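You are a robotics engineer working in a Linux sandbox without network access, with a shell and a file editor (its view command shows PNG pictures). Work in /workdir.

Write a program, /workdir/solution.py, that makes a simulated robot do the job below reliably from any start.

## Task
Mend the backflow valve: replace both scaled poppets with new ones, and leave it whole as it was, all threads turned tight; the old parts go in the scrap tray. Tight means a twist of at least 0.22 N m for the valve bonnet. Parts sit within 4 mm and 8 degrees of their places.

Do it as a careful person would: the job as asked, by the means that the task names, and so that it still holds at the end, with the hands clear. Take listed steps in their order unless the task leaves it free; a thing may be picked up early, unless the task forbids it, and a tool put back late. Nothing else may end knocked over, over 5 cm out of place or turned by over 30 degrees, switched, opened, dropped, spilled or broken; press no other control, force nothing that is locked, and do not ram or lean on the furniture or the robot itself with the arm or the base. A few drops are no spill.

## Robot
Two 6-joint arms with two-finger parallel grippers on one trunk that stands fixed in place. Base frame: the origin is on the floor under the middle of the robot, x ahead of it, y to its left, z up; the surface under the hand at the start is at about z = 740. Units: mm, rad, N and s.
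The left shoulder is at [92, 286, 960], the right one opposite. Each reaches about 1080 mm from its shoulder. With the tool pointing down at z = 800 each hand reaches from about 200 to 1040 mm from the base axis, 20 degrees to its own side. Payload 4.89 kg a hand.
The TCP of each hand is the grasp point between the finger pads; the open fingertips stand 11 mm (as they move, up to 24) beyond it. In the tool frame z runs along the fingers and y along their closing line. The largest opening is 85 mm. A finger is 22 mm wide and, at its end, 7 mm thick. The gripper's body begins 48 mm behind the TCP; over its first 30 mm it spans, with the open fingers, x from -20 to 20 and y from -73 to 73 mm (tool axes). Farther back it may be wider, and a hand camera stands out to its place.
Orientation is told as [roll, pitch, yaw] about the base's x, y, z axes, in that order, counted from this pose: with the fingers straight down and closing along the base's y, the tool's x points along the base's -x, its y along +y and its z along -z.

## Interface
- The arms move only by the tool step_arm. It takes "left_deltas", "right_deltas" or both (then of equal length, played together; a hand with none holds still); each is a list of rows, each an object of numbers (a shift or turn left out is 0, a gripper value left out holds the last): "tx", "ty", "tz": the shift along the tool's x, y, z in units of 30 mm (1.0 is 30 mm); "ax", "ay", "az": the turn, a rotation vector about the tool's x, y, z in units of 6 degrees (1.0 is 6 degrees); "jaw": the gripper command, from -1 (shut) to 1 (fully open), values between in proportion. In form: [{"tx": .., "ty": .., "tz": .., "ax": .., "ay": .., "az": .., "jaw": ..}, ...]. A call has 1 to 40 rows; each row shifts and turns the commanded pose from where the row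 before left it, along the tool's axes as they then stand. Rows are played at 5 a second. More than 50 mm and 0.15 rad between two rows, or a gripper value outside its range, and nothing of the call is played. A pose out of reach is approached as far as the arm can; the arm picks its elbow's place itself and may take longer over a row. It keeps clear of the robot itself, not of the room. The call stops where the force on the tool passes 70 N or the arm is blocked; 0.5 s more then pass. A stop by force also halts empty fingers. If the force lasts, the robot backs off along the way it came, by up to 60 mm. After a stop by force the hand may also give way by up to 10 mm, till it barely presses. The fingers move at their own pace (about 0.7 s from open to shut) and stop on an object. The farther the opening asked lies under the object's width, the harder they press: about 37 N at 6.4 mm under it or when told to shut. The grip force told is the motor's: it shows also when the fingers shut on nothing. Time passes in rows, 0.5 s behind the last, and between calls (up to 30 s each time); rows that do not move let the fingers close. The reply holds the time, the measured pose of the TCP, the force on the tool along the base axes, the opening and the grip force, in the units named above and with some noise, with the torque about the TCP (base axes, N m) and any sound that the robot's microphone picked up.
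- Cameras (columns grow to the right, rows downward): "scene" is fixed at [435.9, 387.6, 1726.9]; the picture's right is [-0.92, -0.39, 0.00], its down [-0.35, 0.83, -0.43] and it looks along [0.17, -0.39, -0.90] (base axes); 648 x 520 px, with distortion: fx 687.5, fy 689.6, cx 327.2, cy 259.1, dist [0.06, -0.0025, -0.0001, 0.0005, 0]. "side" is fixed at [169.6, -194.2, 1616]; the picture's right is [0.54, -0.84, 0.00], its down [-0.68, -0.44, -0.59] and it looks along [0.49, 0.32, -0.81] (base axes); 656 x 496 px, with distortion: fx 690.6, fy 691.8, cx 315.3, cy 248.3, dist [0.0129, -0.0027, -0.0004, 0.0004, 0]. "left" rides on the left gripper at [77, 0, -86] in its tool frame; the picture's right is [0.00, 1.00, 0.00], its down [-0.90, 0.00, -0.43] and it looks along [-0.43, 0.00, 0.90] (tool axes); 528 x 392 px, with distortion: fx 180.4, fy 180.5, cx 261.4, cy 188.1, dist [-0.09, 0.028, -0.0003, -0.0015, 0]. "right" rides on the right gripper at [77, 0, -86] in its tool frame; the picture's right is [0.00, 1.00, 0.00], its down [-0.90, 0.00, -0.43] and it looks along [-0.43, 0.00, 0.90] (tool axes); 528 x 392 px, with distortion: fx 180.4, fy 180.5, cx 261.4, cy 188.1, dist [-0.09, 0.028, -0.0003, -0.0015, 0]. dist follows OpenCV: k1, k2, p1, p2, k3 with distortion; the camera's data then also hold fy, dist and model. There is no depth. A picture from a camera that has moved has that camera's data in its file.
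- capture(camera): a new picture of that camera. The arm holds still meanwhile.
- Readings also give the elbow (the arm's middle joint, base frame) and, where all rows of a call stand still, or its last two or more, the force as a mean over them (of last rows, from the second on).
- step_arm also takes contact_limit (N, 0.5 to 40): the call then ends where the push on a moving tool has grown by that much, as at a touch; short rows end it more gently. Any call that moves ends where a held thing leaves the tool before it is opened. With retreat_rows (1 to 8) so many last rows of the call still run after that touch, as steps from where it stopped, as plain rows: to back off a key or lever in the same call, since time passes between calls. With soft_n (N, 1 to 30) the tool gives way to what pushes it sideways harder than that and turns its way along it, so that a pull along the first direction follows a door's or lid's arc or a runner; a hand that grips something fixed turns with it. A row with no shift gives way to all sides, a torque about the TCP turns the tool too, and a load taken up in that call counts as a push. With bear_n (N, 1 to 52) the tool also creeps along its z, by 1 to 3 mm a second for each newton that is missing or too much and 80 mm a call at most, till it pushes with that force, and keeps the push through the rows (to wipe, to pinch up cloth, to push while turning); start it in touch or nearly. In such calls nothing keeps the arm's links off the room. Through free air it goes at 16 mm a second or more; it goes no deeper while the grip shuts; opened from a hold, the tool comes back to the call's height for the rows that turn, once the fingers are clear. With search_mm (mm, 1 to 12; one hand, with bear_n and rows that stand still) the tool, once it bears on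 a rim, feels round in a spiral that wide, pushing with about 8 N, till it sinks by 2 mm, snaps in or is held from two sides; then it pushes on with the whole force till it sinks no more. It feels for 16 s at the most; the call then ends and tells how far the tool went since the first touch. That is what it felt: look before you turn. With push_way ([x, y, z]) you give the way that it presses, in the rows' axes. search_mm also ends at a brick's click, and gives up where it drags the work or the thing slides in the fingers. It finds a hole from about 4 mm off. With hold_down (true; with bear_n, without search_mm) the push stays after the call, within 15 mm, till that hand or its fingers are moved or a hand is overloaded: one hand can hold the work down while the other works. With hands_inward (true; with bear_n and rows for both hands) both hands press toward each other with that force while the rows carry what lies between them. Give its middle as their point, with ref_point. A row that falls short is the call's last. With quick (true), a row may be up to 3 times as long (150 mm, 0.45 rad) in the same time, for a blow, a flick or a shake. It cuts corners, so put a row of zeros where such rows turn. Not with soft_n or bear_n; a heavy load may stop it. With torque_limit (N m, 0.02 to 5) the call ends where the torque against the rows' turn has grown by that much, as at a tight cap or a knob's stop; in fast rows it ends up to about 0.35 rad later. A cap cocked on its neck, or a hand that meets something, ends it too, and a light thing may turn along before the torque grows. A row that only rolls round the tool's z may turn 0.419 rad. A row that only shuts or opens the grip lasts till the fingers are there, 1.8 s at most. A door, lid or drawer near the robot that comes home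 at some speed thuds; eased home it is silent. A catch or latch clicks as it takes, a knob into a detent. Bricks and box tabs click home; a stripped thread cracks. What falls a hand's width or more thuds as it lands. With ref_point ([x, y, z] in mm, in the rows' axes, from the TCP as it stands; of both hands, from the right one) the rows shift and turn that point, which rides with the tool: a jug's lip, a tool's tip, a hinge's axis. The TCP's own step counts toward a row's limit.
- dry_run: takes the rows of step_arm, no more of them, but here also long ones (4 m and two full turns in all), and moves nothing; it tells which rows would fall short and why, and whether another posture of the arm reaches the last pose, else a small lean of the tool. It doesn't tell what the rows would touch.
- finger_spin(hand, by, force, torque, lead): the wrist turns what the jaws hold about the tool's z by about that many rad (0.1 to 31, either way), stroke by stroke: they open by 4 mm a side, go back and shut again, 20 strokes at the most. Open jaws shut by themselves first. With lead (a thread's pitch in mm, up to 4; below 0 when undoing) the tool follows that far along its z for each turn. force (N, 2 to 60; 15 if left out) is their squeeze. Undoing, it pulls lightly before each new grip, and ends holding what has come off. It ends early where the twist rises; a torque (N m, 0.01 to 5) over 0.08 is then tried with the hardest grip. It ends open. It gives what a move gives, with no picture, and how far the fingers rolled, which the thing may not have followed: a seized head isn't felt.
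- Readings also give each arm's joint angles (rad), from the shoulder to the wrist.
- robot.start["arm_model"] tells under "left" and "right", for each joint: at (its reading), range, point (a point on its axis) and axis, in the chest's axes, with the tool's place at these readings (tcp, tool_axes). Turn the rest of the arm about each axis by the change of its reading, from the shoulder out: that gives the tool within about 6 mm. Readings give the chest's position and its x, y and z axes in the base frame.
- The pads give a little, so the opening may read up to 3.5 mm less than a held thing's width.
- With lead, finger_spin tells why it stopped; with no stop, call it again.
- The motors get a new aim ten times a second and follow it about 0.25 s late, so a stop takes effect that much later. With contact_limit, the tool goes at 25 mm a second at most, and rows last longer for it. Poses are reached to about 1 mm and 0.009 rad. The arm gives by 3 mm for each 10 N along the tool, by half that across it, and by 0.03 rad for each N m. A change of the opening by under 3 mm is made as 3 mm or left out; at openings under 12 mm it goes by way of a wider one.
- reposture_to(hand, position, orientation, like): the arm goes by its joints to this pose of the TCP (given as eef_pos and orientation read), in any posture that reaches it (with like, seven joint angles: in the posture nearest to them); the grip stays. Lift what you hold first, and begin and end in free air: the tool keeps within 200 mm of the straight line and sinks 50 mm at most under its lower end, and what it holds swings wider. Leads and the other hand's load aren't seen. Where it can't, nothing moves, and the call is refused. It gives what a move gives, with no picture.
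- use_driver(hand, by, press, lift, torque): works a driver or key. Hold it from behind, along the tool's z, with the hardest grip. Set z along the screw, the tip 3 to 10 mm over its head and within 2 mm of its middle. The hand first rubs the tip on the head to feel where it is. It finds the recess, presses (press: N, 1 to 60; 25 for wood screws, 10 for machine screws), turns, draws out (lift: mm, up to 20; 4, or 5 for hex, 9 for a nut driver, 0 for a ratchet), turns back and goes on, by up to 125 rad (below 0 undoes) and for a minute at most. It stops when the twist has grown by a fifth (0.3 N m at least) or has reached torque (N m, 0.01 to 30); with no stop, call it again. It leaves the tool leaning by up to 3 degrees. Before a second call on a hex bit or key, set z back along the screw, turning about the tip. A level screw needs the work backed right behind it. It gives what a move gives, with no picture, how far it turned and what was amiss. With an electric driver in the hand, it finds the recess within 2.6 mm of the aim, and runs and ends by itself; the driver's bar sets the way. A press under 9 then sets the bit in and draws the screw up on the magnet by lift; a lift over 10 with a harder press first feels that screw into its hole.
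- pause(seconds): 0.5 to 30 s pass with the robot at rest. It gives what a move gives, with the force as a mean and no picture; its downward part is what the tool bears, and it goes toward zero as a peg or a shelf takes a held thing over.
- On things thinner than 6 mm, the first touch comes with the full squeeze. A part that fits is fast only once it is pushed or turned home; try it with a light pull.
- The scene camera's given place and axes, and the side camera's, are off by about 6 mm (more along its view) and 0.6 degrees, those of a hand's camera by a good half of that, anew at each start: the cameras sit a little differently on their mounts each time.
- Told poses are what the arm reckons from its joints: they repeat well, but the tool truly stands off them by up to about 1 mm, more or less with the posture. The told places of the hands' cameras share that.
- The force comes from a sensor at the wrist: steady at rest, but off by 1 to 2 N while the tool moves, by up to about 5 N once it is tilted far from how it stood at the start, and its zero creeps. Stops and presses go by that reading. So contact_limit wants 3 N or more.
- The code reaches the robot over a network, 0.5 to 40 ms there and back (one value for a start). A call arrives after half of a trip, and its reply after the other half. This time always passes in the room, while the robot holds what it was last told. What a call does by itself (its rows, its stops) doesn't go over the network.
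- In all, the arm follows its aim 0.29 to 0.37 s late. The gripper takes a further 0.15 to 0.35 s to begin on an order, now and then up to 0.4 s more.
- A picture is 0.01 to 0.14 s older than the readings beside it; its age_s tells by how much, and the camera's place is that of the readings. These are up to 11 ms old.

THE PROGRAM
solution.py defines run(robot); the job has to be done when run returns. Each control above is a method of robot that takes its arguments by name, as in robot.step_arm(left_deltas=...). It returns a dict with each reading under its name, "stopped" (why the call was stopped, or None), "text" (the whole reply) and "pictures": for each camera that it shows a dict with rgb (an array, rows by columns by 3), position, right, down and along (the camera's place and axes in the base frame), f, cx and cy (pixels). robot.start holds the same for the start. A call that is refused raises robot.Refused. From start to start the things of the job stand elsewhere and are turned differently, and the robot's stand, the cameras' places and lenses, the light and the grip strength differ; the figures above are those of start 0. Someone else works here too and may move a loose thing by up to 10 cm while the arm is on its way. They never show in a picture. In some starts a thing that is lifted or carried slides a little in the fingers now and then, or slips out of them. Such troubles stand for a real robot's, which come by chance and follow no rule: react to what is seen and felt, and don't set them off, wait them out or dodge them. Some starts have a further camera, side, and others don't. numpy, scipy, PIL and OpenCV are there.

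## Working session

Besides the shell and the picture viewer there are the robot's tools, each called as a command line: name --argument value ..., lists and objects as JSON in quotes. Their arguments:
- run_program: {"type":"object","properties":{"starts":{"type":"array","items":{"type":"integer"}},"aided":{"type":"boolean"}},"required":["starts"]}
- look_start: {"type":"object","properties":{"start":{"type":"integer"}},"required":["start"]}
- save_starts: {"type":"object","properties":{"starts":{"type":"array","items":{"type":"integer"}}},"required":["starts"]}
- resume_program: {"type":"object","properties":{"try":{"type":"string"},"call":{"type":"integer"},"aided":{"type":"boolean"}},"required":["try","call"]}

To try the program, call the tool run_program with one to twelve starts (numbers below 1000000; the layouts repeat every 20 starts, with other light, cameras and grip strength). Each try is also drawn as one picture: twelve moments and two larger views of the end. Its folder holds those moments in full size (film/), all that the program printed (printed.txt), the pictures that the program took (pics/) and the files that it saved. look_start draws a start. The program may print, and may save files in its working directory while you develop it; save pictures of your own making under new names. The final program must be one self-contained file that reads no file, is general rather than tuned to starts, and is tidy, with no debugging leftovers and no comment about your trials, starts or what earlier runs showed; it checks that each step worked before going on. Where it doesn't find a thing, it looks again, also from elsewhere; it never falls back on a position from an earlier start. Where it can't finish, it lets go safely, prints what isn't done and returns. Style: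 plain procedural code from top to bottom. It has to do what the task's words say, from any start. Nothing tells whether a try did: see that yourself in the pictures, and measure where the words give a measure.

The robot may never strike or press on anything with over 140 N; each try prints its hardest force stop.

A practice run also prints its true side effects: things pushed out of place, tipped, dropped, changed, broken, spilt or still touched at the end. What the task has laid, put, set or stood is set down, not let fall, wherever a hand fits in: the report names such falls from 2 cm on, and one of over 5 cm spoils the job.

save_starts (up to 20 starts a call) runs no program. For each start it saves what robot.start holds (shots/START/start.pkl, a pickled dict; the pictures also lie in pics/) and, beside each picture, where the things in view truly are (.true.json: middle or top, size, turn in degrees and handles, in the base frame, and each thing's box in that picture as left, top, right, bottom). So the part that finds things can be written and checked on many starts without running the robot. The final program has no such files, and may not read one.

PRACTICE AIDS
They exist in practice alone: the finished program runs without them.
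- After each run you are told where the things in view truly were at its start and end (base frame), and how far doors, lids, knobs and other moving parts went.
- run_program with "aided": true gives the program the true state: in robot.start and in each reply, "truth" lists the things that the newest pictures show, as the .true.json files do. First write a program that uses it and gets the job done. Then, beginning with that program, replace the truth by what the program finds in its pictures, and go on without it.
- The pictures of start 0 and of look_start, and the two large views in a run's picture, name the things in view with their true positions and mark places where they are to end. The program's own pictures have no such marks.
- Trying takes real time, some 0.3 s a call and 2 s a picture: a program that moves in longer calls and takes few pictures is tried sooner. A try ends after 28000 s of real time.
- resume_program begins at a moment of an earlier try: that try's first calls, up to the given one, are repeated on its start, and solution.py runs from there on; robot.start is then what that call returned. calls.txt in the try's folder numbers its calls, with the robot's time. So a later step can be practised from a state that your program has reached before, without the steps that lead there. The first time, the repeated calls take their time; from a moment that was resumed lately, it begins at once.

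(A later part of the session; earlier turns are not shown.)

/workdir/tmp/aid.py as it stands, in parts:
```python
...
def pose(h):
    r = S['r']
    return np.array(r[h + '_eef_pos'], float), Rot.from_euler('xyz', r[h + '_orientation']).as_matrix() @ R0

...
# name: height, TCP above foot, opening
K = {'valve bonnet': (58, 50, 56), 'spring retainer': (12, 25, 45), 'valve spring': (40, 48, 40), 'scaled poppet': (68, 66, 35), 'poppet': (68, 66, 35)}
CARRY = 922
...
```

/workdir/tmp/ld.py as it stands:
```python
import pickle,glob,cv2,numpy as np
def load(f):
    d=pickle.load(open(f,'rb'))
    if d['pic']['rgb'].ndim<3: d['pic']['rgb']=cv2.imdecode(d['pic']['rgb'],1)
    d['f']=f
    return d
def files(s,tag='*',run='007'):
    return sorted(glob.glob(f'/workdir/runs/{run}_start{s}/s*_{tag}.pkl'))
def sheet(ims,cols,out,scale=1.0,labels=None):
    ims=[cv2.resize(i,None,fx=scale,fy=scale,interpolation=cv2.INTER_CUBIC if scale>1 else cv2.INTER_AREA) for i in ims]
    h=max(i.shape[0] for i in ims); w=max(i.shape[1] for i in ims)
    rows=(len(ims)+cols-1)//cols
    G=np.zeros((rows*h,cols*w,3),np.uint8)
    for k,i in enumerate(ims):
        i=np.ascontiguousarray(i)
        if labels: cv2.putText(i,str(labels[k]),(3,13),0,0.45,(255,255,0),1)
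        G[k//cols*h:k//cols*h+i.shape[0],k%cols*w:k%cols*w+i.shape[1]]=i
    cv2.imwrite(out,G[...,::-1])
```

View /workdir/tmp/g.png

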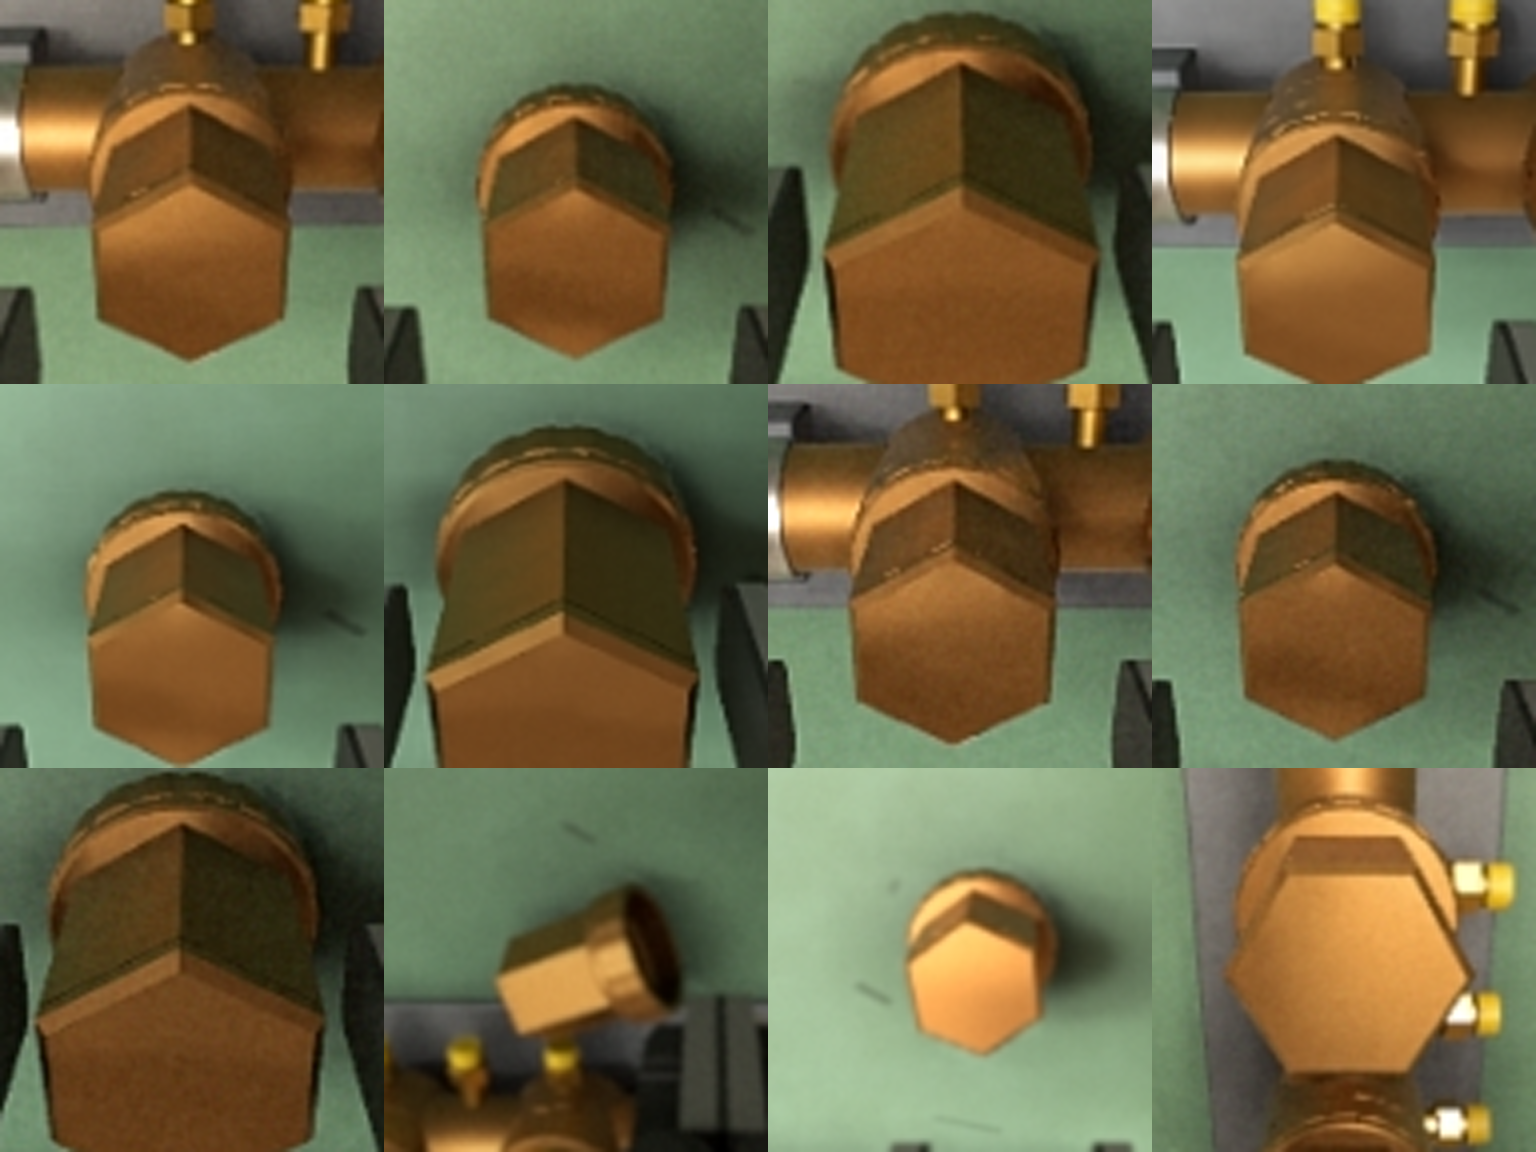

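```bash
cd /workdir/tmp; cat > vis.py <<'E'
import numpy as np, cv2
from scipy.ndimage import map_coordinates, gaussian_filter1d
from scipy.optimize import least_squares
from scipy.spatial.transform import Rotation as Rot

def solid(sides, *rings):
    a = np.arange(sides) * 2 * np.pi / sides
    return np.vstack([np.c_[r * np.cos(a), r * np.sin(a), np.full(sides, z)] for r, z in rings])

CAP = [solid(6, (23.1, 56.5), (21.4, 58))]
SHAPE = {'bonnet': [solid(24, (25.5, 0), (25.5, 18)), solid(6, (23.1, 18), (23.1, 56.5), (21.4, 58))],
         'poppet': [solid(24, (16, 0), (16, 8)), solid(16, (6, 8), (6, 68))],
         'spring': [solid(16, (10.2, 0), (10.2, 40))],
         'retainer': [solid(24, (13.5, 0), (13.5, 12))]}

def make_view(pic, name):
    K = np.array([[pic['f'], 0, pic['cx']], [0, pic.get('fy', pic['f']), pic['cy']], [0, 0, 1]])
    rgb = cv2.undistort(np.ascontiguousarray(pic['rgb']), K, np.array(pic.get('dist', np.zeros(5)), float)).astype(np.float32)
    return {'name': name, 'rgb': rgb, 'K': K, 'at': np.array(pic['position'], float), 'axes': np.array([pic['right'], pic['down'], pic['along']], float).T}

def remount(view, m):
    return dict(view, at=view['at'] + view['axes'] @ m[:3], axes=view['axes'] @ Rot.from_rotvec(m[3:] / 500).as_matrix())

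def project(view, P):
    d = (P - view['at']) @ view['axes'] @ view['K'].T
    return d[..., :2] / np.maximum(d[..., 2:], 1)

def ground(view, px, z):
    px = np.asarray(px, float)
    d = np.concatenate([px, np.ones(px.shape[:-1] + (1,))], -1) @ np.linalg.inv(view['K']).T @ view['axes'].T
    return view['at'] + d * (z - view['at'][2]) / np.minimum(d[..., 2:], -1e-3)

def placed(P, q):
    return P @ (Rot.from_euler('zyz', q[3:6][::-1]).as_matrix()).T + q[:3]

def outline(view, shape, q):
    px = [project(view, placed(P, q)).astype(np.float32) for P in shape]
    order = [cv2.convexHull(p, returnPoints=False)[:, 0] for p in px]
    pts, normals = [], []
    for k, (P, p, idx) in enumerate(zip(shape, px, order)):
        for a, b in zip(idx, np.roll(idx, -1)):
            e = p[b] - p[a]
            L = np.hypot(*e)
            if L < 0.3: continue
            n = max(1, int(L / 1.5))
            for s in (np.arange(n) + 0.5) / n:
                u = p[a] + s * e
                if all(cv2.pointPolygonTest(px[j][order[j]], (float(u[0]), float(u[1])), True) < -1 for j in range(len(shape)) if j != k):
                    pts.append(P[a] + s * (P[b] - P[a])); normals.append([e[1] / L, -e[0] / L])
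    return np.array(pts), np.array(normals)

def edges(view, shape, q, reach, low=-1):
    P, n = outline(view, shape, q)
    keep = P[:, 2] > low
    P, n = P[keep], n[keep]
    u = project(view, placed(P, q))
    t = np.arange(-reach - 2, reach + 2.01, 0.2)
    s = (u[:, None] + t[:, None] * n[:, None]).astype(np.float32)
    line = cv2.remap(view['rgb'], s[..., 0], s[..., 1], cv2.INTER_CUBIC)
    g = np.linalg.norm(gaussian_filter1d(line, 3, axis=1, order=1), axis=2) * 5
    peak = np.zeros_like(g)
    peak[:, 1:-1] = np.where((g[:, 1:-1] >= g[:, :-2]) & (g[:, 1:-1] > g[:, 2:]), g[:, 1:-1], 0)
    best = np.argmax(peak * np.exp(-0.5 * (t / reach) ** 2), axis=1)
    c = peak[np.arange(len(P)), best]
    ok = c > 5
    return P[ok], n[ok], (u + t[best][:, None] * n)[ok], np.minimum(c[ok] / 20, 1), len(P)

def misfit(view, e, q):
    return ((project(view, placed(e[0], q)) - e[2]) * e[1]).sum(1) * e[3]

def refine(views, shape, q, free, low=-1, reaches=(4, 3, 2, 1.5)):
    q = np.array(q, float)
    for reach in reaches:
        es = [edges(v, shape, q, reach, low) for v in views]
        def res(x):
            q[free] = x
            return np.concatenate([misfit(v, e, q) for v, e in zip(views, es)])
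        r = res(least_squares(res, q[free], loss='cauchy', f_scale=reach / 4, x_scale='jac').x)
    return q, (np.abs(r) < 0.6).sum() / sum(e[4] for e in es)

def calibrate(views, qs):
    x = np.r_[np.zeros(6), qs[0][[0, 1, 3]], qs[1][[0, 1, 3]]]
    def unpack(x):
        return [remount(v, x[:6]) for v in views], [np.array([x[k], x[k + 1], qs[0][2], x[k + 2], 0, 0]) for k in (6, 9)]
    for reach in (8, 6, 4, 3, 2, 1.5):
        vs, q = unpack(x)
        es = [[edges(v, CAP, p, reach) for p in q] for v in vs]
        def res(x):
            vs, q = unpack(x)
            return np.concatenate([misfit(v, e, p) for v, ee in zip(vs, es) for e, p in zip(ee, q)] + [x[:6] / 8])
        x = least_squares(res, x, loss='cauchy', f_scale=reach / 4, x_scale='jac').x
    r = res(x)
    return x[:6], unpack(x)[1], (np.abs(r) < 0.6).mean()

def draw(view, shape, q, k=4, half=48, e=None):
    c = project(view, placed(np.vstack(shape).mean(0)[None], q))[0]
    M = np.array([[k, 0, -k * (c[0] - half)], [0, k, -k * (c[1] - half)]])
    im = cv2.warpAffine(view['rgb'], M, (2 * half * k, 2 * half * k), flags=cv2.INTER_CUBIC).clip(0, 255).astype(np.uint8)
    P, n = outline(view, shape, q)
    for u in project(view, placed(P, q)):
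        cv2.circle(im, tuple(np.round(M @ np.r_[u, 1]).astype(int)), 1, (0, 255, 255), -1)
    return im
E
cat > t1.py <<'E'
from ld import *; from vis import *
import time
np.set_printoptions(precision=2,suppress=True,linewidth=160)
out={}; ims=[]
for s in range(1,13):
    fs=files(s,'cal')
    for h,ff in (('right',fs[:5]),('left',fs[5:])):
        ds=[load(f) for f in ff]
        vs=[make_view(d['pic'],h) for d in ds]
        tr=sorted([t['centre'] for t in ds[1]['truth'] if t['name']=='valve bonnet'],key=lambda c:c[1])
        qs=[np.array([c[0],c[1],802,0,0,0.]) for c in tr]
        t0=time.time()
        m,q,f=calibrate(vs,qs)
        print(s,h[0],m,'err',q[0][:2]-qs[0][:2],q[1][:2]-qs[1][:2],np.degrees([q[0][3],q[1][3]]),round(f,2),round(time.time()-t0,1))
        out[s,h]=(m,q)
        if s in (2,7) and h=='left':
            for v in vs[1:3]:
                for p in q: ims.append(draw(remount(v,m),CAP,p))
pickle.dump(out,open('cal.pkl','wb'))
sheet(ims,4,'g.png')
E
python t1.py
```

```text
1 r [-2.18 -0.23  1.98 -0.89 -4.42 -0.28] err [ 0.29 -1.28] [0.78 1.28] [-0.53 -0.5 ] 0.77 0.3
1 l [ 3.35 -0.59 -5.68 -5.48 -3.01 -1.63] err [ 0.5  -3.74] [-0.66  4.77] [0.02 0.73] 0.67 0.3
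2 r [ 0.44  1.29 -6.83  1.54 -0.35 -0.18] err [-0.01 -1.55] [0.31 1.09] [-0.78 -0.24] 0.76 0.3
2 l [ -0.88  -5.9  -13.8   -8.38   0.97   0.84] err [-0.36 -4.77] [-0.11  4.55] [-0.01 -0.31] 0.71 0.3
3 r [-0.15  3.42 -2.45 -0.01  4.84  0.15] err [-0.29 -1.44] [-0.49  0.99] [0.17 0.13] 0.76 0.4
3 l [ 0.81 -0.16 -9.82 -2.3  -1.62 -0.83] err [-0.36 -2.25] [-0.75  1.54] [-0.27  0.52] 0.59 0.5
4 r [-4.08  1.67 -7.    1.47  2.78  0.78] err [ 0.02 -0.8 ] [-0.62  1.56] [1.05 0.59] 0.75 0.4
4 l [ -0.89  -4.2  -16.47  -6.31   0.41   0.36] err [-0.43 -4.45] [-0.58  4.65] [-0.02  0.09] 0.78 0.4
5 r [ -2.01  -5.96 -15.73 -12.36  -2.57  -0.32] err [ 0.79 -3.37] [-0.13  4.08] [0.67 0.38] 0.58 0.4
5 l [  1.49  -3.66 -13.94 -14.53  -1.51  -0.71] err [-0.29 -3.84] [-0.84  4.63] [0.34 0.45] 0.69 0.4
6 r [  0.89  -2.62 -10.1    0.65   2.29   0.67] err [ 0.45 -0.92] [0.75 1.49] [ 0.02 -0.46] 0.79 0.3
6 l [ -1.78  -5.11 -12.62 -11.25   0.36   0.85] err [-0.18 -4.69] [0.13 4.38] [-0.85 -0.16] 0.76 0.4
7 r [ 1.62  2.68 -1.7  -0.72  2.11  0.15] err [ 0.12 -1.34] [0.27 0.92] [-0.06  0.19] 0.76 0.3
7 l [ 0.81 -6.69 -5.1   0.08  3.87  0.78] err [ 0.04 -1.57] [0.02 0.85] [-0.16 -0.2 ] 0.75 0.3
8 r [-0.03 -1.38 -5.29 -3.16  2.53  1.27] err [-0.25 -1.24] [-0.14  1.19] [-0.07 -0.11] 0.75 0.3
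8 l [ -0.79  -0.56 -10.97   4.69  -0.02  -0.16] err [ 0.01 -1.38] [0.04 1.28] [ 0.43 -0.32] 0.75 0.3
9 r [ -1.54   2.13 -10.03  -1.79   1.64   0.7 ] err [-0.46 -1.7 ] [0.21 1.07] [ 0.03 -0.32] 0.69 0.3
9 l [  4.4   -2.78 -12.05 -11.63  -5.7   -0.61] err [-0.32 -4.24] [-1.11  3.61] [-0.27  1.32] 0.65 0.4
10 r [  1.9    6.61 -10.14   6.45   8.05   0.2 ] err [ 0.3  -1.95] [0.3  1.04] [0.14 0.19] 0.7 0.3
10 l [ 0.79 -2.88 -8.37 -5.27  0.83  0.25] err [ 0.16 -4.79] [0.23 4.38] [-0.25 -0.14] 0.78 0.3
11 r [-1.06  1.89 -1.9   4.88  4.47  0.31] err [-0.48 -1.13] [-0.31  1.64] [-0.22  0.19] 0.77 0.3
11 l [  0.39  -6.69 -11.13  -9.95  -2.7   -0.61] err [-0.45 -4.4 ] [-0.49  4.2 ] [-0.71  0.34] 0.64 0.5
12 r [ 0.62  1.89 -1.81 -2.71  0.85 -0.09] err [-0.   -1.44] [0.09 1.15] [0.19 0.21] 0.78 0.3
12 l [-0.74  1.24 -6.7   5.47 -1.79 -0.56] err [-0.46 -1.83] [-0.21  1.35] [ 0.09 -0.46] 0.75 0.3
```

View /workdir/tmp/g.png

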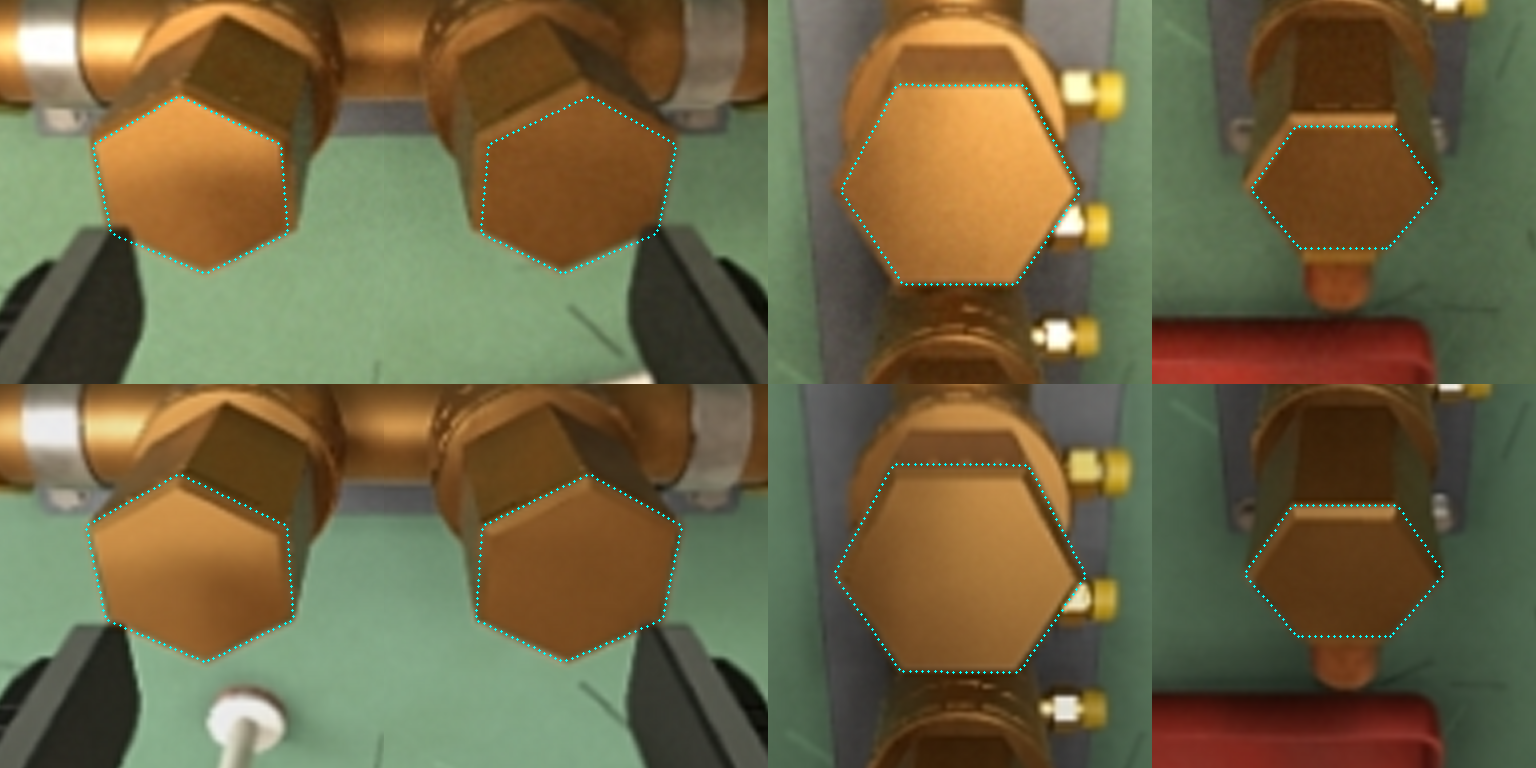

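```bash
cd /workdir/tmp; cat > t2.py <<'E'
from ld import *; from vis import *
np.set_printoptions(precision=2,suppress=True,linewidth=200)
def chroma(rgb):
    c=np.log(cv2.GaussianBlur(rgb,(0,0),0.7)+4)
    return np.dstack([c[...,1]-c[...,0],c[...,1]-c[...,2]])
for s in range(1,13):
  for tag,k in (('scene',0),('cal',1),('cal',6)):
    d=load(files(s,tag)[k]); v=make_view(d['pic'],'x'); ch=chroma(v['rgb'])
    g=(ch[...,0]>0.08)&(v['rgb'][...,1]>40)&(ch[...,1]>-0.05)
    if tag!='scene': g[215:]=0
    m=np.median(ch[g],0)
    print(s,d['cam'][:1],'mat',m,'1%',np.percentile(ch[g],2,axis=0)-m,'99%',np.percentile(ch[g],98,axis=0)-m,'G',np.percentile(v['rgb'][...,1][g],[2,50,98]).astype(int),end=' | ' if k<6 else '\n')
E
python t2.py | cut -c1-260 | sed 's/\[ */[/g; s/  */ /g'
```

```text
1 s mat [0.2 0.23] 1% [-0.04 -0.03] 99% [0.02 0.05] G [79 133 160] | 1 r mat [0.19 0.22] 1% [-0.04 -0.04] 99% [0.04 0.05] G [87 132 174] | 1 l mat [0.16 0.24] 1% [-0.03 -0.03] 99% [0.04 0.05] G [83 165 192]
2 s mat [0.18 0.29] 1% [-0.05 -0.28] 99% [0.03 0.06] G [90 149 175] | 2 r mat [0.17 0.29] 1% [-0.03 -0.04] 99% [0.04 0.04] G [87 134 163] | 2 l mat [0.18 0.26] 1% [-0.03 -0.03] 99% [0.04 0.06] G [82 168 192]
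3 s mat [0.17 0.28] 1% [-0.03 -0.03] 99% [0.02 0.04] G [82 114 152] | 3 r mat [0.18 0.27] 1% [-0.04 -0.04] 99% [0.03 0.04] G [79 116 153] | 3 l mat [0.18 0.27] 1% [-0.03 -0.03] 99% [0.03 0.05] G [75 136 160]
4 s mat [0.22 0.26] 1% [-0.03 -0.03] 99% [0.03 0.05] G [87 140 155] | 4 r mat [0.21 0.25] 1% [-0.04 -0.04] 99% [0.04 0.04] G [106 155 195] | 4 l mat [0.17 0.26] 1% [-0.02 -0.02] 99% [0.04 0.06] G [76 148 165]
5 s mat [0.19 0.24] 1% [-0.03 -0.04] 99% [0.03 0.05] G [93 144 172] | 5 r mat [0.19 0.21] 1% [-0.04 -0.04] 99% [0.04 0.05] G [95 142 175] | 5 l mat [0.16 0.22] 1% [-0.02 -0.02] 99% [0.04 0.06] G [100 194 223]
6 s mat [0.22 0.27] 1% [-0.03 -0.03] 99% [0.02 0.04] G [89 132 156] | 6 r mat [0.23 0.29] 1% [-0.06 -0.04] 99% [0.04 0.04] G [85 131 169] | 6 l mat [0.22 0.27] 1% [-0.06 -0.03] 99% [0.04 0.05] G [73 129 162]
7 s mat [0.2 0.25] 1% [-0.03 -0.03] 99% [0.03 0.05] G [103 155 180] | 7 r mat [0.24 0.21] 1% [-0.07 -0.04] 99% [0.04 0.04] G [98 147 197] | 7 l mat [0.21 0.2 ] 1% [-0.04 -0.02] 99% [0.04 0.06] G [87 163 194]
8 s mat [0.26 0.18] 1% [-0.04 -0.03] 99% [0.03 0.05] G [96 146 171] | 8 r mat [0.17 0.21] 1% [-0.04 -0.03] 99% [0.04 0.04] G [97 140 181] | 8 l mat [0.18 0.2 ] 1% [-0.03 -0.02] 99% [0.04 0.07] G [68 167 198]
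9 s mat [0.27 0.21] 1% [-0.06 -0.02] 99% [0.02 0.05] G [67 127 140] | 9 r mat [0.25 0.23] 1% [-0.05 -0.04] 99% [0.04 0.04] G [86 130 164] | 9 l mat [0.24 0.23] 1% [-0.04 -0.03] 99% [0.05 0.06] G [63 136 161]
10 s mat [0.21 0.25] 1% [-0.03 -0.03] 99% [0.02 0.04] G [77 107 123] | 10 r mat [0.19 0.23] 1% [-0.03 -0.04] 99% [0.04 0.04] G [81 119 155] | 10 l mat [0.2 0.23] 1% [-0.03 -0.03] 99% [0.04 0.05] G [83 158 182]
11 s mat [0.16 0.26] 1% [-0.04 -0.04] 99% [0.03 0.05] G [87 140 164] | 11 r mat [0.22 0.21] 1% [-0.04 -0.04] 99% [0.04 0.05] G [97 147 198] | 11 l mat [0.27 0.17] 1% [-0.11 -0.03] 99% [0.05 0.07] G [84 165 186]
12 s mat [0.28 0.16] 1% [-0.09 -0.04] 99% [0.03 0.05] G [73 122 158] | 12 r mat [0.26 0.16] 1% [-0.05 -0.04] 99% [0.04 0.04] G [76 121 157] | 12 l mat [0.26 0.17] 1% [-0.04 -0.04] 99% [0.03 0.04] G [73 133 164]
```

```bash
cd /workdir/tmp; cat >> vis.py <<'E'

TABLE = 740.0
def colours(view):
    c = np.log(cv2.GaussianBlur(view['rgb'], (0, 0), 0.6) + 4)
    tint = c[..., [0, 2]] - c[..., [1]]
    green = (tint[..., 0] < -0.08) & (tint[..., 1] < 0) & (c[..., 1] > 4)
    view['tint'] = tint - np.median(tint[green], axis=0)
    view['mat'] = (np.linalg.norm(view['tint'], axis=2) < 0.11) & (c[..., 1] > 3.7)
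    return view

def plan(view, image, grid):
    u = project(view, grid).astype(np.float32)
    return cv2.remap(image.astype(np.float32), u[..., 0], u[..., 1], cv2.INTER_LINEAR)

def mount_from_mat(views, centre, dbg=None):
    s = np.arange(-230, 231.0)
    grid = np.dstack(np.meshgrid(centre[0] + s, centre[1] + s, indexing='ij') + [np.full((len(s),) * 2, TABLE)]) if 0 else np.stack([*np.meshgrid(centre[0] + s, centre[1] + s, indexing='ij'), np.full((len(s),) * 2, TABLE)], -1)
    m = np.zeros(6)
    for reach in (16, 3):
        maps, clear = [], []
        for v in views:
            v = remount(v, m)
            g = plan(v, np.log(v['rgb'].sum(2) + 10), grid)
            maps.append(cv2.GaussianBlur(g, (0, 0), 1.2) - cv2.GaussianBlur(g, (0, 0), 4))
            clear.append(cv2.erode(plan(v, v['mat'], grid), np.ones((41, 41)), borderValue=0) > 0.5)
        pairs = []
        for a in range(len(views)):
            for b in range(a + 1, len(views)):
                mask = (clear[a] & clear[b]).astype(np.uint8)
                mask[:32] = mask[-32:] = mask[:, :32] = mask[:, -32:] = 0
                corners = cv2.goodFeaturesToTrack(maps[a], 40, 0.02, 15, mask=mask, blockSize=9)
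                A, B = [], []
                for j, i in ([] if corners is None else corners[:, 0].astype(int)):
                    k = 14 + reach
                    c = cv2.matchTemplate(maps[b][i - k:i + k + 1, j - k:j + k + 1], maps[a][i - 14:i + 15, j - 14:j + 15], cv2.TM_CCOEFF_NORMED)
                    y, x = np.unravel_index(c.argmax(), c.shape)
                    if c.max() > 0.7 and 0 < x < 2 * reach and 0 < y < 2 * reach:
                        shift = [n - reach + (t[0] - t[2]) / (2 * (t[0] - 2 * t[1] + t[2])) for n, t in ((y, c[y - 1:y + 2, x]), (x, c[y, x - 1:x + 2]))]
                        A.append(grid[i, j]); B.append(grid[i, j] + [*shift, 0])
                if A: pairs.append((a, b, project(remount(views[a], m), np.array(A)), project(remount(views[b], m), np.array(B))))
        def res(m):
            vs = [remount(v, m) for v in views]
            return np.concatenate([(ground(vs[a], A, TABLE) - ground(vs[b], B, TABLE))[:, :2].ravel() for a, b, A, B in pairs] + [m / 10])
        m = least_squares(res, m, loss='soft_l1', f_scale=0.5).x
        r = res(m)
    if dbg is not None: dbg += [(np.clip(128 + g * 3000, 0, 255) * (0.5 + 0.5 * c)).astype(np.uint8) for g, c in zip(maps, clear)]
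    return m, len(r) // 2, np.median(np.abs(r))

def place_caps(views, qs):
    return [refine(views, CAP, q, [0, 1, 3], reaches=(6, 4, 3, 2, 1.5)) for q in qs]
E
cat > t1.py <<'E'
from ld import *; from vis import *
import time
np.set_printoptions(precision=1,suppress=True,linewidth=160)
out={}; ims=[]
for s in range(1,13):
    fs=files(s,'cal')
    for h,ff in (('right',fs[:5]),('left',fs[5:])):
        ds=[load(f) for f in ff]
        vs=[colours(make_view(d['pic'],h)) for d in ds]
        tr=sorted([t['centre'] for t in ds[1]['truth'] if t['name']=='valve bonnet'],key=lambda c:c[1])
        qs=[np.array([c[0],c[1],802,0,0,0.]) for c in tr]
        t0=time.time()
        m,n,e=mount_from_mat(vs[:4],np.mean(tr,0),ims if (s,h)==(10,'right') else None)
        m2,_,_=mount_from_mat([vs[0]]+vs[2:],np.mean(tr,0))
        (q0,f0),(q1,f1)=place_caps([remount(v,m) for v in vs[1:4]],qs)
        print(s,h[0],m,m2-m,n,round(e,2),'err',q0[:2]-qs[0][:2],q1[:2]-qs[1][:2],np.degrees([q0[3],q1[3]]),round(f0,2),round(time.time()-t0,1))
        out[s,h]=(m,(q0,q1))
pickle.dump(out,open('cal.pkl','wb'))
sheet([np.dstack([i]*3) for i in ims],4,'g.png',0.85)
E
python t1.py | sed 's/\[ */[/g; s/  */ /g'
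```

```text
1 r [-2.8 -0.5 7.7 -2.1 -2.8 -0.8] [0.6 0.1 -0.2 0.1 -0.7 -0.8] 47 0.21 err [1.8 -1.3] [0.3 -1.3] [0.9 -0.8] 0.36 0.7
1 l [2.3 4.5 7.9 3.8 -0.5 -1. ] [-0.3 0.1 0. 0.2 0.5 0.2] 75 0.23 err [2.3 -1.7] [-0.6 -0.2] [0.5 -0.1] 0.3 0.6
2 r [0.4 0.1 -1. -3.4 0.3 0.1] [0.6 -0.2 0.5 -0.1 -0.8 -0.1] 63 0.18 err [-0.8 0. ] [-0.3 -0.4] [-2. -0.2] 0.52 0.5
2 l [-1.5 -0.1 1.7 0.9 2.8 0.6] [0.3 0. 1. 0.4 -0.3 -0.5] 66 0.26 err [1.9 -0.6] [-0.2 -0.7] [-9.7 2. ] 0.28 0.6
3 r [1. 3.2 2.8 0.1 2.5 0.7] [-0.4 0.4 0.4 0.6 0.5 0.4] 57 0.17 err [1.1 -2.8] [-0.1 -0.8] [0.8 -0.1] 0.41 0.6
3 l [-0.4 0.9 -0.2 -0.1 1.1 0.1] [0.3 -0.1 0.3 -0.2 -0.4 -0.2] 43 0.26 err [1.5 -2. ] [-0.7 -2.1] [3.6 0.1] 0.33 0.6
4 r [-4.1 1.5 -1.4 0.9 3.1 0.7] [0.1 -0.1 0.7 0.1 -0.1 -0.3] 80 0.22 err [-0.1 1.1] [-0.8 -0.3] [0.1 1.9] 0.48 0.6
4 l [-1.3 1.1 -2.2 1.5 2.9 1.4] [-0.3 0.1 0.9 0.6 0.4 -0. ] 77 0.22 err [0.4 -1.6] [-0.5 -0. ] [3.4 0.5] 0.27 0.6
5 r [-3.7 -0.6 -1.5 -1.3 2.5 2. ] [1.4 0.8 -1.6 1.1 -1.8 -1.2] 46 0.28 err [1.2 -1.6] [-0.3 -1.2] [-1.4 0.5] 0.4 0.6
5 l [0.8 2. -0.7 -4.5 -0.1 -0.9] [-0.3 0. 0.2 0. 0.4 0.4] 76 0.18 err [0.8 -2.3] [-0.3 -0.1] [6.2 2. ] 0.31 0.5
6 r [0.7 -2.3 -3.1 1.5 0.5 -0.3] [0.1 -0.4 -1. -0.7 0.2 -1. ] 69 0.36 err [0.5 1.1] [0. -1.8] [-0.3 0.3] 0.42 0.6
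6 l [-1.7 0.6 0.9 -2. 0.3 -0. ] [-0.2 -0.6 0.9 -0.8 0.1 0.6] 61 0.26 err [1.6 -0.8] [-0.1 -0.5] [-9.7 2.5] 0.31 0.6
7 r [2. 2.8 2.6 0.1 1.4 -0.4] [-0.3 -0.2 -0.1 -0.4 0.4 0.3] 78 0.23 err [0. 0.2] [0.2 -0.5] [1.4 -0.1] 0.55 0.6
7 l [1.6 -6. 0.5 1.7 0.8 -0.4] [0.1 -0.1 -0.4 -0.3 -0. -0.3] 70 0.22 err [0.1 0.3] [-0. -1.2] [0.4 0. ] 0.38 0.5
8 r [0.6 -0.6 1. -0.3 0.9 0.2] [-0.1 0.2 0.5 0.4 0.3 -0.5] 52 0.3 err [-0.2 0.6] [0.1 -0.9] [-0.7 0.1] 0.38 0.7
8 l [-0.3 -2.3 -4.7 -0.8 -1.3 -0.6] [0.5 -0. 0.9 0.4 -0.9 0.5] 87 0.16 err [-0.1 0.5] [-0.2 -0.4] [0.5 -0.2] 0.51 0.6
9 r [-2.7 1.7 -3.3 -3.2 2.9 1.8] [2. -0.1 1.8 -0.2 -2.8 -1.6] 30 0.27 err [0.3 0. ] [0.4 -2.1] [-0.4 -0.1] 0.41 0.6
9 l [3.7 2.5 0.3 -2.4 -2.9 -1.8] [-1. 0.4 -0.7 0.6 1.5 0.6] 18 0.11 err [0.2 -2.6] [0. -0.2] [5.3 -0. ] 0.31 0.6
10 r [2.8 4.5 -2.7 0.1 4.7 1.1] [0.5 -0.3 0. -0.4 -0.8 -0. ] 42 0.22 err [1.2 -2.5] [0.3 -1.2] [2.9 -0.8] 0.36 0.6
10 l [0.3 1.7 7.2 1.7 1.3 0.8] [0.2 0.5 -0.8 0.6 -0.3 0.2] 35 0.2 err [1.2 -2.8] [-0.2 -1.8] [0.4 -0.5] 0.42 0.6
11 r [0.4 0.5 4.6 0.2 0.7 -0.6] [-0.5 -0.3 0.2 -0.4 0.7 0.1] 45 0.16 err [-1.8 0.7] [-0.1 -0.8] [-0.5 -0.9] 0.42 0.6
11 l [0.2 -0.7 3.3 1.4 -2. -1.1] [-0.2 0.3 -0.2 0.4 0.2 0.3] 40 0.18 err [1.5 -2.1] [0. -1.] [1. 0.5] 0.38 0.6
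12 r [1. 1.7 4.2 -3. -0.4 0.1] [-0.3 0.1 -0.7 -0.2 0.5 -0.7] 48 0.27 err [-0.7 -2.5] [0.2 -1.2] [5.9 0.3] 0.33 0.6
12 l [-0.9 -0.1 0.4 0.7 -0.7 -1. ] [-0.1 -0.1 -0.2 -0.2 0.1 0.3] 78 0.23 err [-0. -1.5] [-0.3 -0.8] [-17. 2.] 0.34 0.6
```

View /workdir/tmp/g.png

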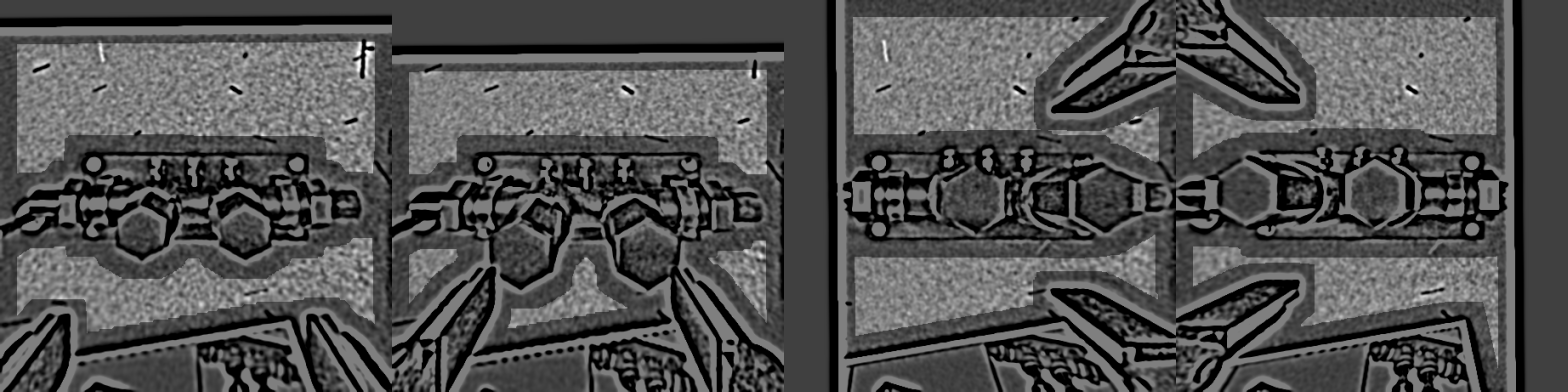

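```bash
cd /workdir/tmp; cat > t3.py <<'E'
from ld import *; from vis import *
from scipy.optimize import minimize
np.set_printoptions(precision=2,suppress=True,linewidth=160)
cal=pickle.load(open('cal.pkl','rb'))
def bon(p): return [solid(24,(p[0],0),(p[0],p[1])),solid(6,(p[2],p[1]),(p[2],p[3]),(p[4],p[5]))]
def pop(p): return [solid(24,(p[0],0),(p[0],p[1])),solid(16,(p[2],p[1]),(p[2],p[3]))]
def cyl(p): return [solid(24,(p[0],0),(p[0],p[1]))]
def nearest(d,name):
    h=d['cam']; p=np.array(d['state'][h+'_eef_pos'])
    return min([t for t in d['truth'] if t['name']==name],key=lambda t:np.linalg.norm(np.array(t['centre'])-p))
ims=[]
for name,tag,fn,p0 in (('valve bonnet','bonnet',bon,[25.5,18,23.1,56.5,21.4,58]),('poppet','poppet',pop,[16,8,6,68]),('valve spring','spring',cyl,[10.2,40]),('spring retainer','retainer',cyl,[13.5,12])):
    data=[]
    for s in (2,4,7,8,12):
        for k in (-1,-2):
            ds=[load(files(s,t+'_'+tag)[k]) for t in ('high','low')]
            t=nearest(ds[1],name)
            vs=[remount(make_view(d['pic'],'x'),cal[s,d['cam']][0]) for d in ds]
            data.append([vs,np.array([*t['centre'][:2],740,np.radians(t['yaw']+90),0,0.])])
    p=np.array(p0,float)
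    for it in range(4):
        sh=fn(p); es=[]
        for d in data:
            d[1],f=refine(d[0],sh,d[1],[0,1,3] if tag=='bonnet' else [0,1])
            for v in d[0]:
                e=edges(v,sh,d[1],1.5); es.append((v,d,e))
        # linearise each sample's dependence on p through nearest vertices
        V0=np.vstack(sh)
        def res(x):
            V=np.vstack(fn(x[:len(p)])); out=[]
            for i,(v,d,e) in enumerate(es):
                D=np.linalg.norm(e[0][:,None]-V0[None],axis=2); j=np.argsort(D,1)[:,:2]; w=1/(np.take_along_axis(D,j,1)+1e-6); w/=w.sum(1,keepdims=True)
                P=e[0]+((V-V0)[j]*w[...,None]).sum(1)
                q=d[1].copy(); q[:2]+=x[len(p)+2*(i//2):len(p)+2*(i//2)+2]
                out.append(misfit(v,(P,*e[1:]),q))
            return np.concatenate(out+[(x[:len(p)]-p)*0.3])
        p=least_squares(res,np.r_[p,np.zeros(2*len(data))],loss='cauchy',f_scale=0.4).x[:len(p)]
    print(tag,p,f)
    for d in data[0:5:4]: ims.append(draw(d[0][1],fn(p),d[1],half=38 if tag=='bonnet' else 30,k=5 if tag=='bonnet' else 6))
sheet(ims,4,'g.png')
E
time python t3.py
```

```text
bonnet [26.64  7.59 22.51 54.99 21.12 56.49] 0.9105263157894737
poppet [16.24  3.07  6.24 60.82] 0.9494949494949495
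spring [ 9.54 35.37] 0.6794871794871795
retainer [13.28 11.38] 0.9024390243902439
real	0m14.174s
user	0m22.298s
sys	0m0.172s
```

View /workdir/tmp/g.png

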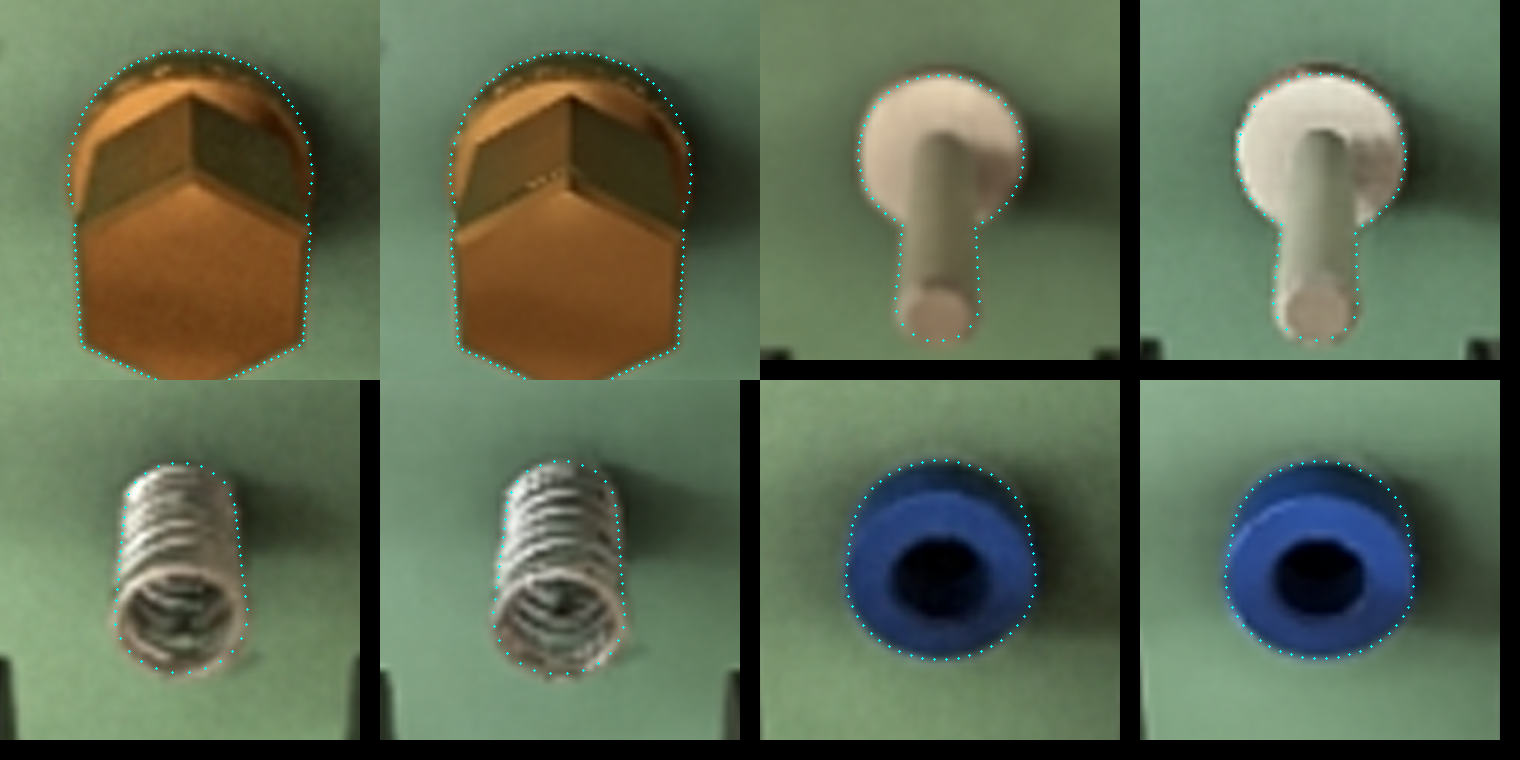

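```bash
cd /workdir/tmp; python - <<'E'
import re
s=open('vis.py').read()
s=s.replace("CAP = [solid(6, (23.1, 56.5), (21.4, 58))]","CAP = [solid(6, (22.5, 56.5), (21, 58))]")
s=s.replace("[solid(24, (25.5, 0), (25.5, 18)), solid(6, (23.1, 18), (23.1, 56.5), (21.4, 58))]","[solid(24, (26.3, 0), (26.3, 14)), solid(6, (22.5, 14), (22.5, 56.5), (21, 58))]")
s=s.replace("[solid(24, (16, 0), (16, 8)), solid(16, (6, 8), (6, 68))]","[solid(24, (16, 5), (16, 8)), solid(16, (6, 8), (6, 67.5))]")
s=s.replace("[solid(16, (10.2, 0), (10.2, 40))]","[solid(16, (9.6, 2), (9.6, 38.5))]").replace("(13.5, 0), (13.5, 12)","(13.3, 0), (13.3, 12)")
s=s.replace("line = cv2.remap(view['rgb'], s","line = cv2.remap(view['ink'], s")
s=s.replace("    view['mat'] = (np","""    mat = np.exp(np.median(c[green], axis=0)); mat /= np.linalg.norm(mat)
    shade = (view['rgb'] @ mat)[..., None] * mat
    view['ink'] = (view['rgb'] - shade * (1 - OPT['w'])).astype(np.float32) * OPT['g']
    view['mat'] = (np""")
s=s.replace("TABLE = 740.0","TABLE = 740.0\nOPT = {'w': 1.0, 'g': 1.0}")
open('vis.py','w').write(s)
E
cat > t4.py <<'E'
from ld import *; from vis import *
import sys
np.set_printoptions(precision=2,suppress=True,linewidth=160)
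cal=pickle.load(open('cal.pkl','rb'))
OPT['w']=float(sys.argv[1]); OPT['g']=float(sys.argv[2])
rng=np.random.default_rng(0)
def nearest(d,name):
    h=d['cam']; p=np.array(d['state'][h+'_eef_pos'])
    return min([t for t in d['truth'] if t['name']==name],key=lambda t:np.linalg.norm(np.array(t['centre'])-p))
STEM=[solid(16,(6,50),(6,67.5))]
jobs=[('valve bonnet','low_bonnet',SHAPE['bonnet'],740,[0,1,3],-1),('valve bonnet','at_bonnet',SHAPE['bonnet'],740,[0,1,3],-1),('valve bonnet','bonnet_tight',CAP,802,[0,1,3],-1),('valve bonnet','bonnet_done',CAP,802,[0,1,3],-1),
 ('poppet','low_poppet',SHAPE['poppet'],740,[0,1],-1),('poppet','at_poppet',SHAPE['poppet'],740,[0,1],-1),('poppet','stem',STEM,784,[0,1],52),('valve spring','low_spring',SHAPE['spring'],740,[0,1],-1),('valve spring','at_spring',SHAPE['spring'],740,[0,1],-1),('spring retainer','low_retainer',SHAPE['retainer'],740,[0,1],-1),('spring retainer','at_retainer',SHAPE['retainer'],740,[0,1],-1)]
for name,tag,sh,z,free,low in jobs:
    E=[];F=[]
    for s in range(1,13):
        for f in files(s,tag)[-(4 if tag=='stem' else 2):]:
            d=load(f); t=nearest(d,name)
            p=np.array(d['state'][d['cam']+'_eef_pos'])
            if np.hypot(*(p-t['centre'])[:2])>8 or abs(t['foot_top_z'][0]-z)>3: continue
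            v=colours(remount(make_view(d['pic'],'x'),cal[s,d['cam']][0]))
            q0=np.array([*t['centre'][:2],z,np.radians(t['yaw']+90),0,0.])
            q,fr=refine([v],sh,q0+np.r_[rng.normal(0,0.8,2),0,0.03,0,0],free,low)
            E.append(np.r_[(q-q0)[:2],np.degrees(q[3]-q0[3])]);F.append(fr)
    E=np.array(E); print('%-14s'%tag,len(E),'mean',E.mean(0),'sd',E.std(0),'max',np.abs(E-E.mean(0)).max(0),'fit',np.round([min(F),np.median(F)],2))
E
(python t4.py 1 1 > o1 & python t4.py 0.25 2.5 > o2; wait); cat o1; echo; cat o2
```

```text
low_bonnet     23 mean [-0.51  0.    0.88] sd [0.33 0.46 2.13] max [0.8  1.07 7.63] fit [0.54 0.8 ]
at_bonnet      23 mean [-0.22  0.01 -0.61] sd [0.45 0.55 1.95] max [0.96 1.04 3.88] fit [0.47 0.57]
bonnet_tight   24 mean [-0.72 -0.02  0.64] sd [0.3  0.35 1.36] max [0.58 0.68 4.  ] fit [0.45 0.87]
bonnet_done    21 mean [-0.73  0.02  0.42] sd [0.39 0.38 1.41] max [0.84 0.82 3.44] fit [0.45 0.87]
low_poppet     24 mean [ 0.12 -0.25  1.72] sd [0.55 0.5  0.  ] max [0.98 0.88 0.  ] fit [0.83 0.91]
at_poppet      24 mean [ 0.23 -0.04  1.72] sd [0.65 0.52 0.  ] max [1.57 0.97 0.  ] fit [0.66 0.75]
stem           48 mean [-1.02 -0.31  1.72] sd [0.61 0.45 0.  ] max [1.42 0.99 0.  ] fit [0.56 0.78]
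low_spring     24 mean [-0.85  0.1   1.72] sd [0.61 0.3  0.  ] max [1.5  0.51 0.  ] fit [0.57 0.72]
at_spring      24 mean [-1.21  0.04  1.72] sd [0.66 0.42 0.  ] max [1.65 0.89 0.  ] fit [0.53 0.62]
low_retainer   23 mean [-0.13 -0.15  1.72] sd [0.43 0.34 0.  ] max [0.92 0.82 0.  ] fit [0.7  0.95]
at_retainer    24 mean [-0.37 -0.14  1.72] sd [0.49 0.34 0.  ] max [0.83 0.97 0.  ] fit [0.6  0.77]

low_bonnet     23 mean [-0.43 -0.01  1.84] sd [0.33 0.43 2.7 ] max [ 0.86  0.97 10.93] fit [0.47 0.67]
at_bonnet      23 mean [-0.35  0.07  1.22] sd [0.46 0.5  2.94] max [0.72 0.97 5.7 ] fit [0.41 0.54]
bonnet_tight   24 mean [-0.74 -0.06  1.19] sd [0.29 0.33 1.43] max [0.61 0.66 4.  ] fit [0.43 0.73]
bonnet_done    21 mean [-0.71  0.01  0.98] sd [0.35 0.39 1.66] max [0.81 0.8  4.25] fit [0.47 0.72]
low_poppet     24 mean [ 0.03 -0.25  1.72] sd [0.56 0.5  0.  ] max [1.07 0.87 0.  ] fit [0.8 0.9]
at_poppet      24 mean [ 0.17 -0.04  1.72] sd [0.67 0.52 0.  ] max [1.56 0.98 0.  ] fit [0.66 0.75]
stem           48 mean [-0.91 -0.29  1.72] sd [0.52 0.45 0.  ] max [1.19 0.95 0.  ] fit [0.67 0.84]
low_spring     24 mean [-0.45  0.03  1.72] sd [0.47 0.3  0.  ] max [0.88 0.53 0.  ] fit [0.66 0.83]
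at_spring      24 mean [-0.73  0.04  1.72] sd [0.64 0.42 0.  ] max [1.1  0.91 0.  ] fit [0.58 0.69]
low_retainer   23 mean [-0.15 -0.22  1.72] sd [0.53 0.32 0.  ] max [0.89 0.74 0.  ] fit [0.61 0.91]
at_retainer    24 mean [-0.23 -0.15  1.72] sd [0.4  0.34 0.  ] max [0.85 1.03 0.  ] fit [0.53 0.77]
```

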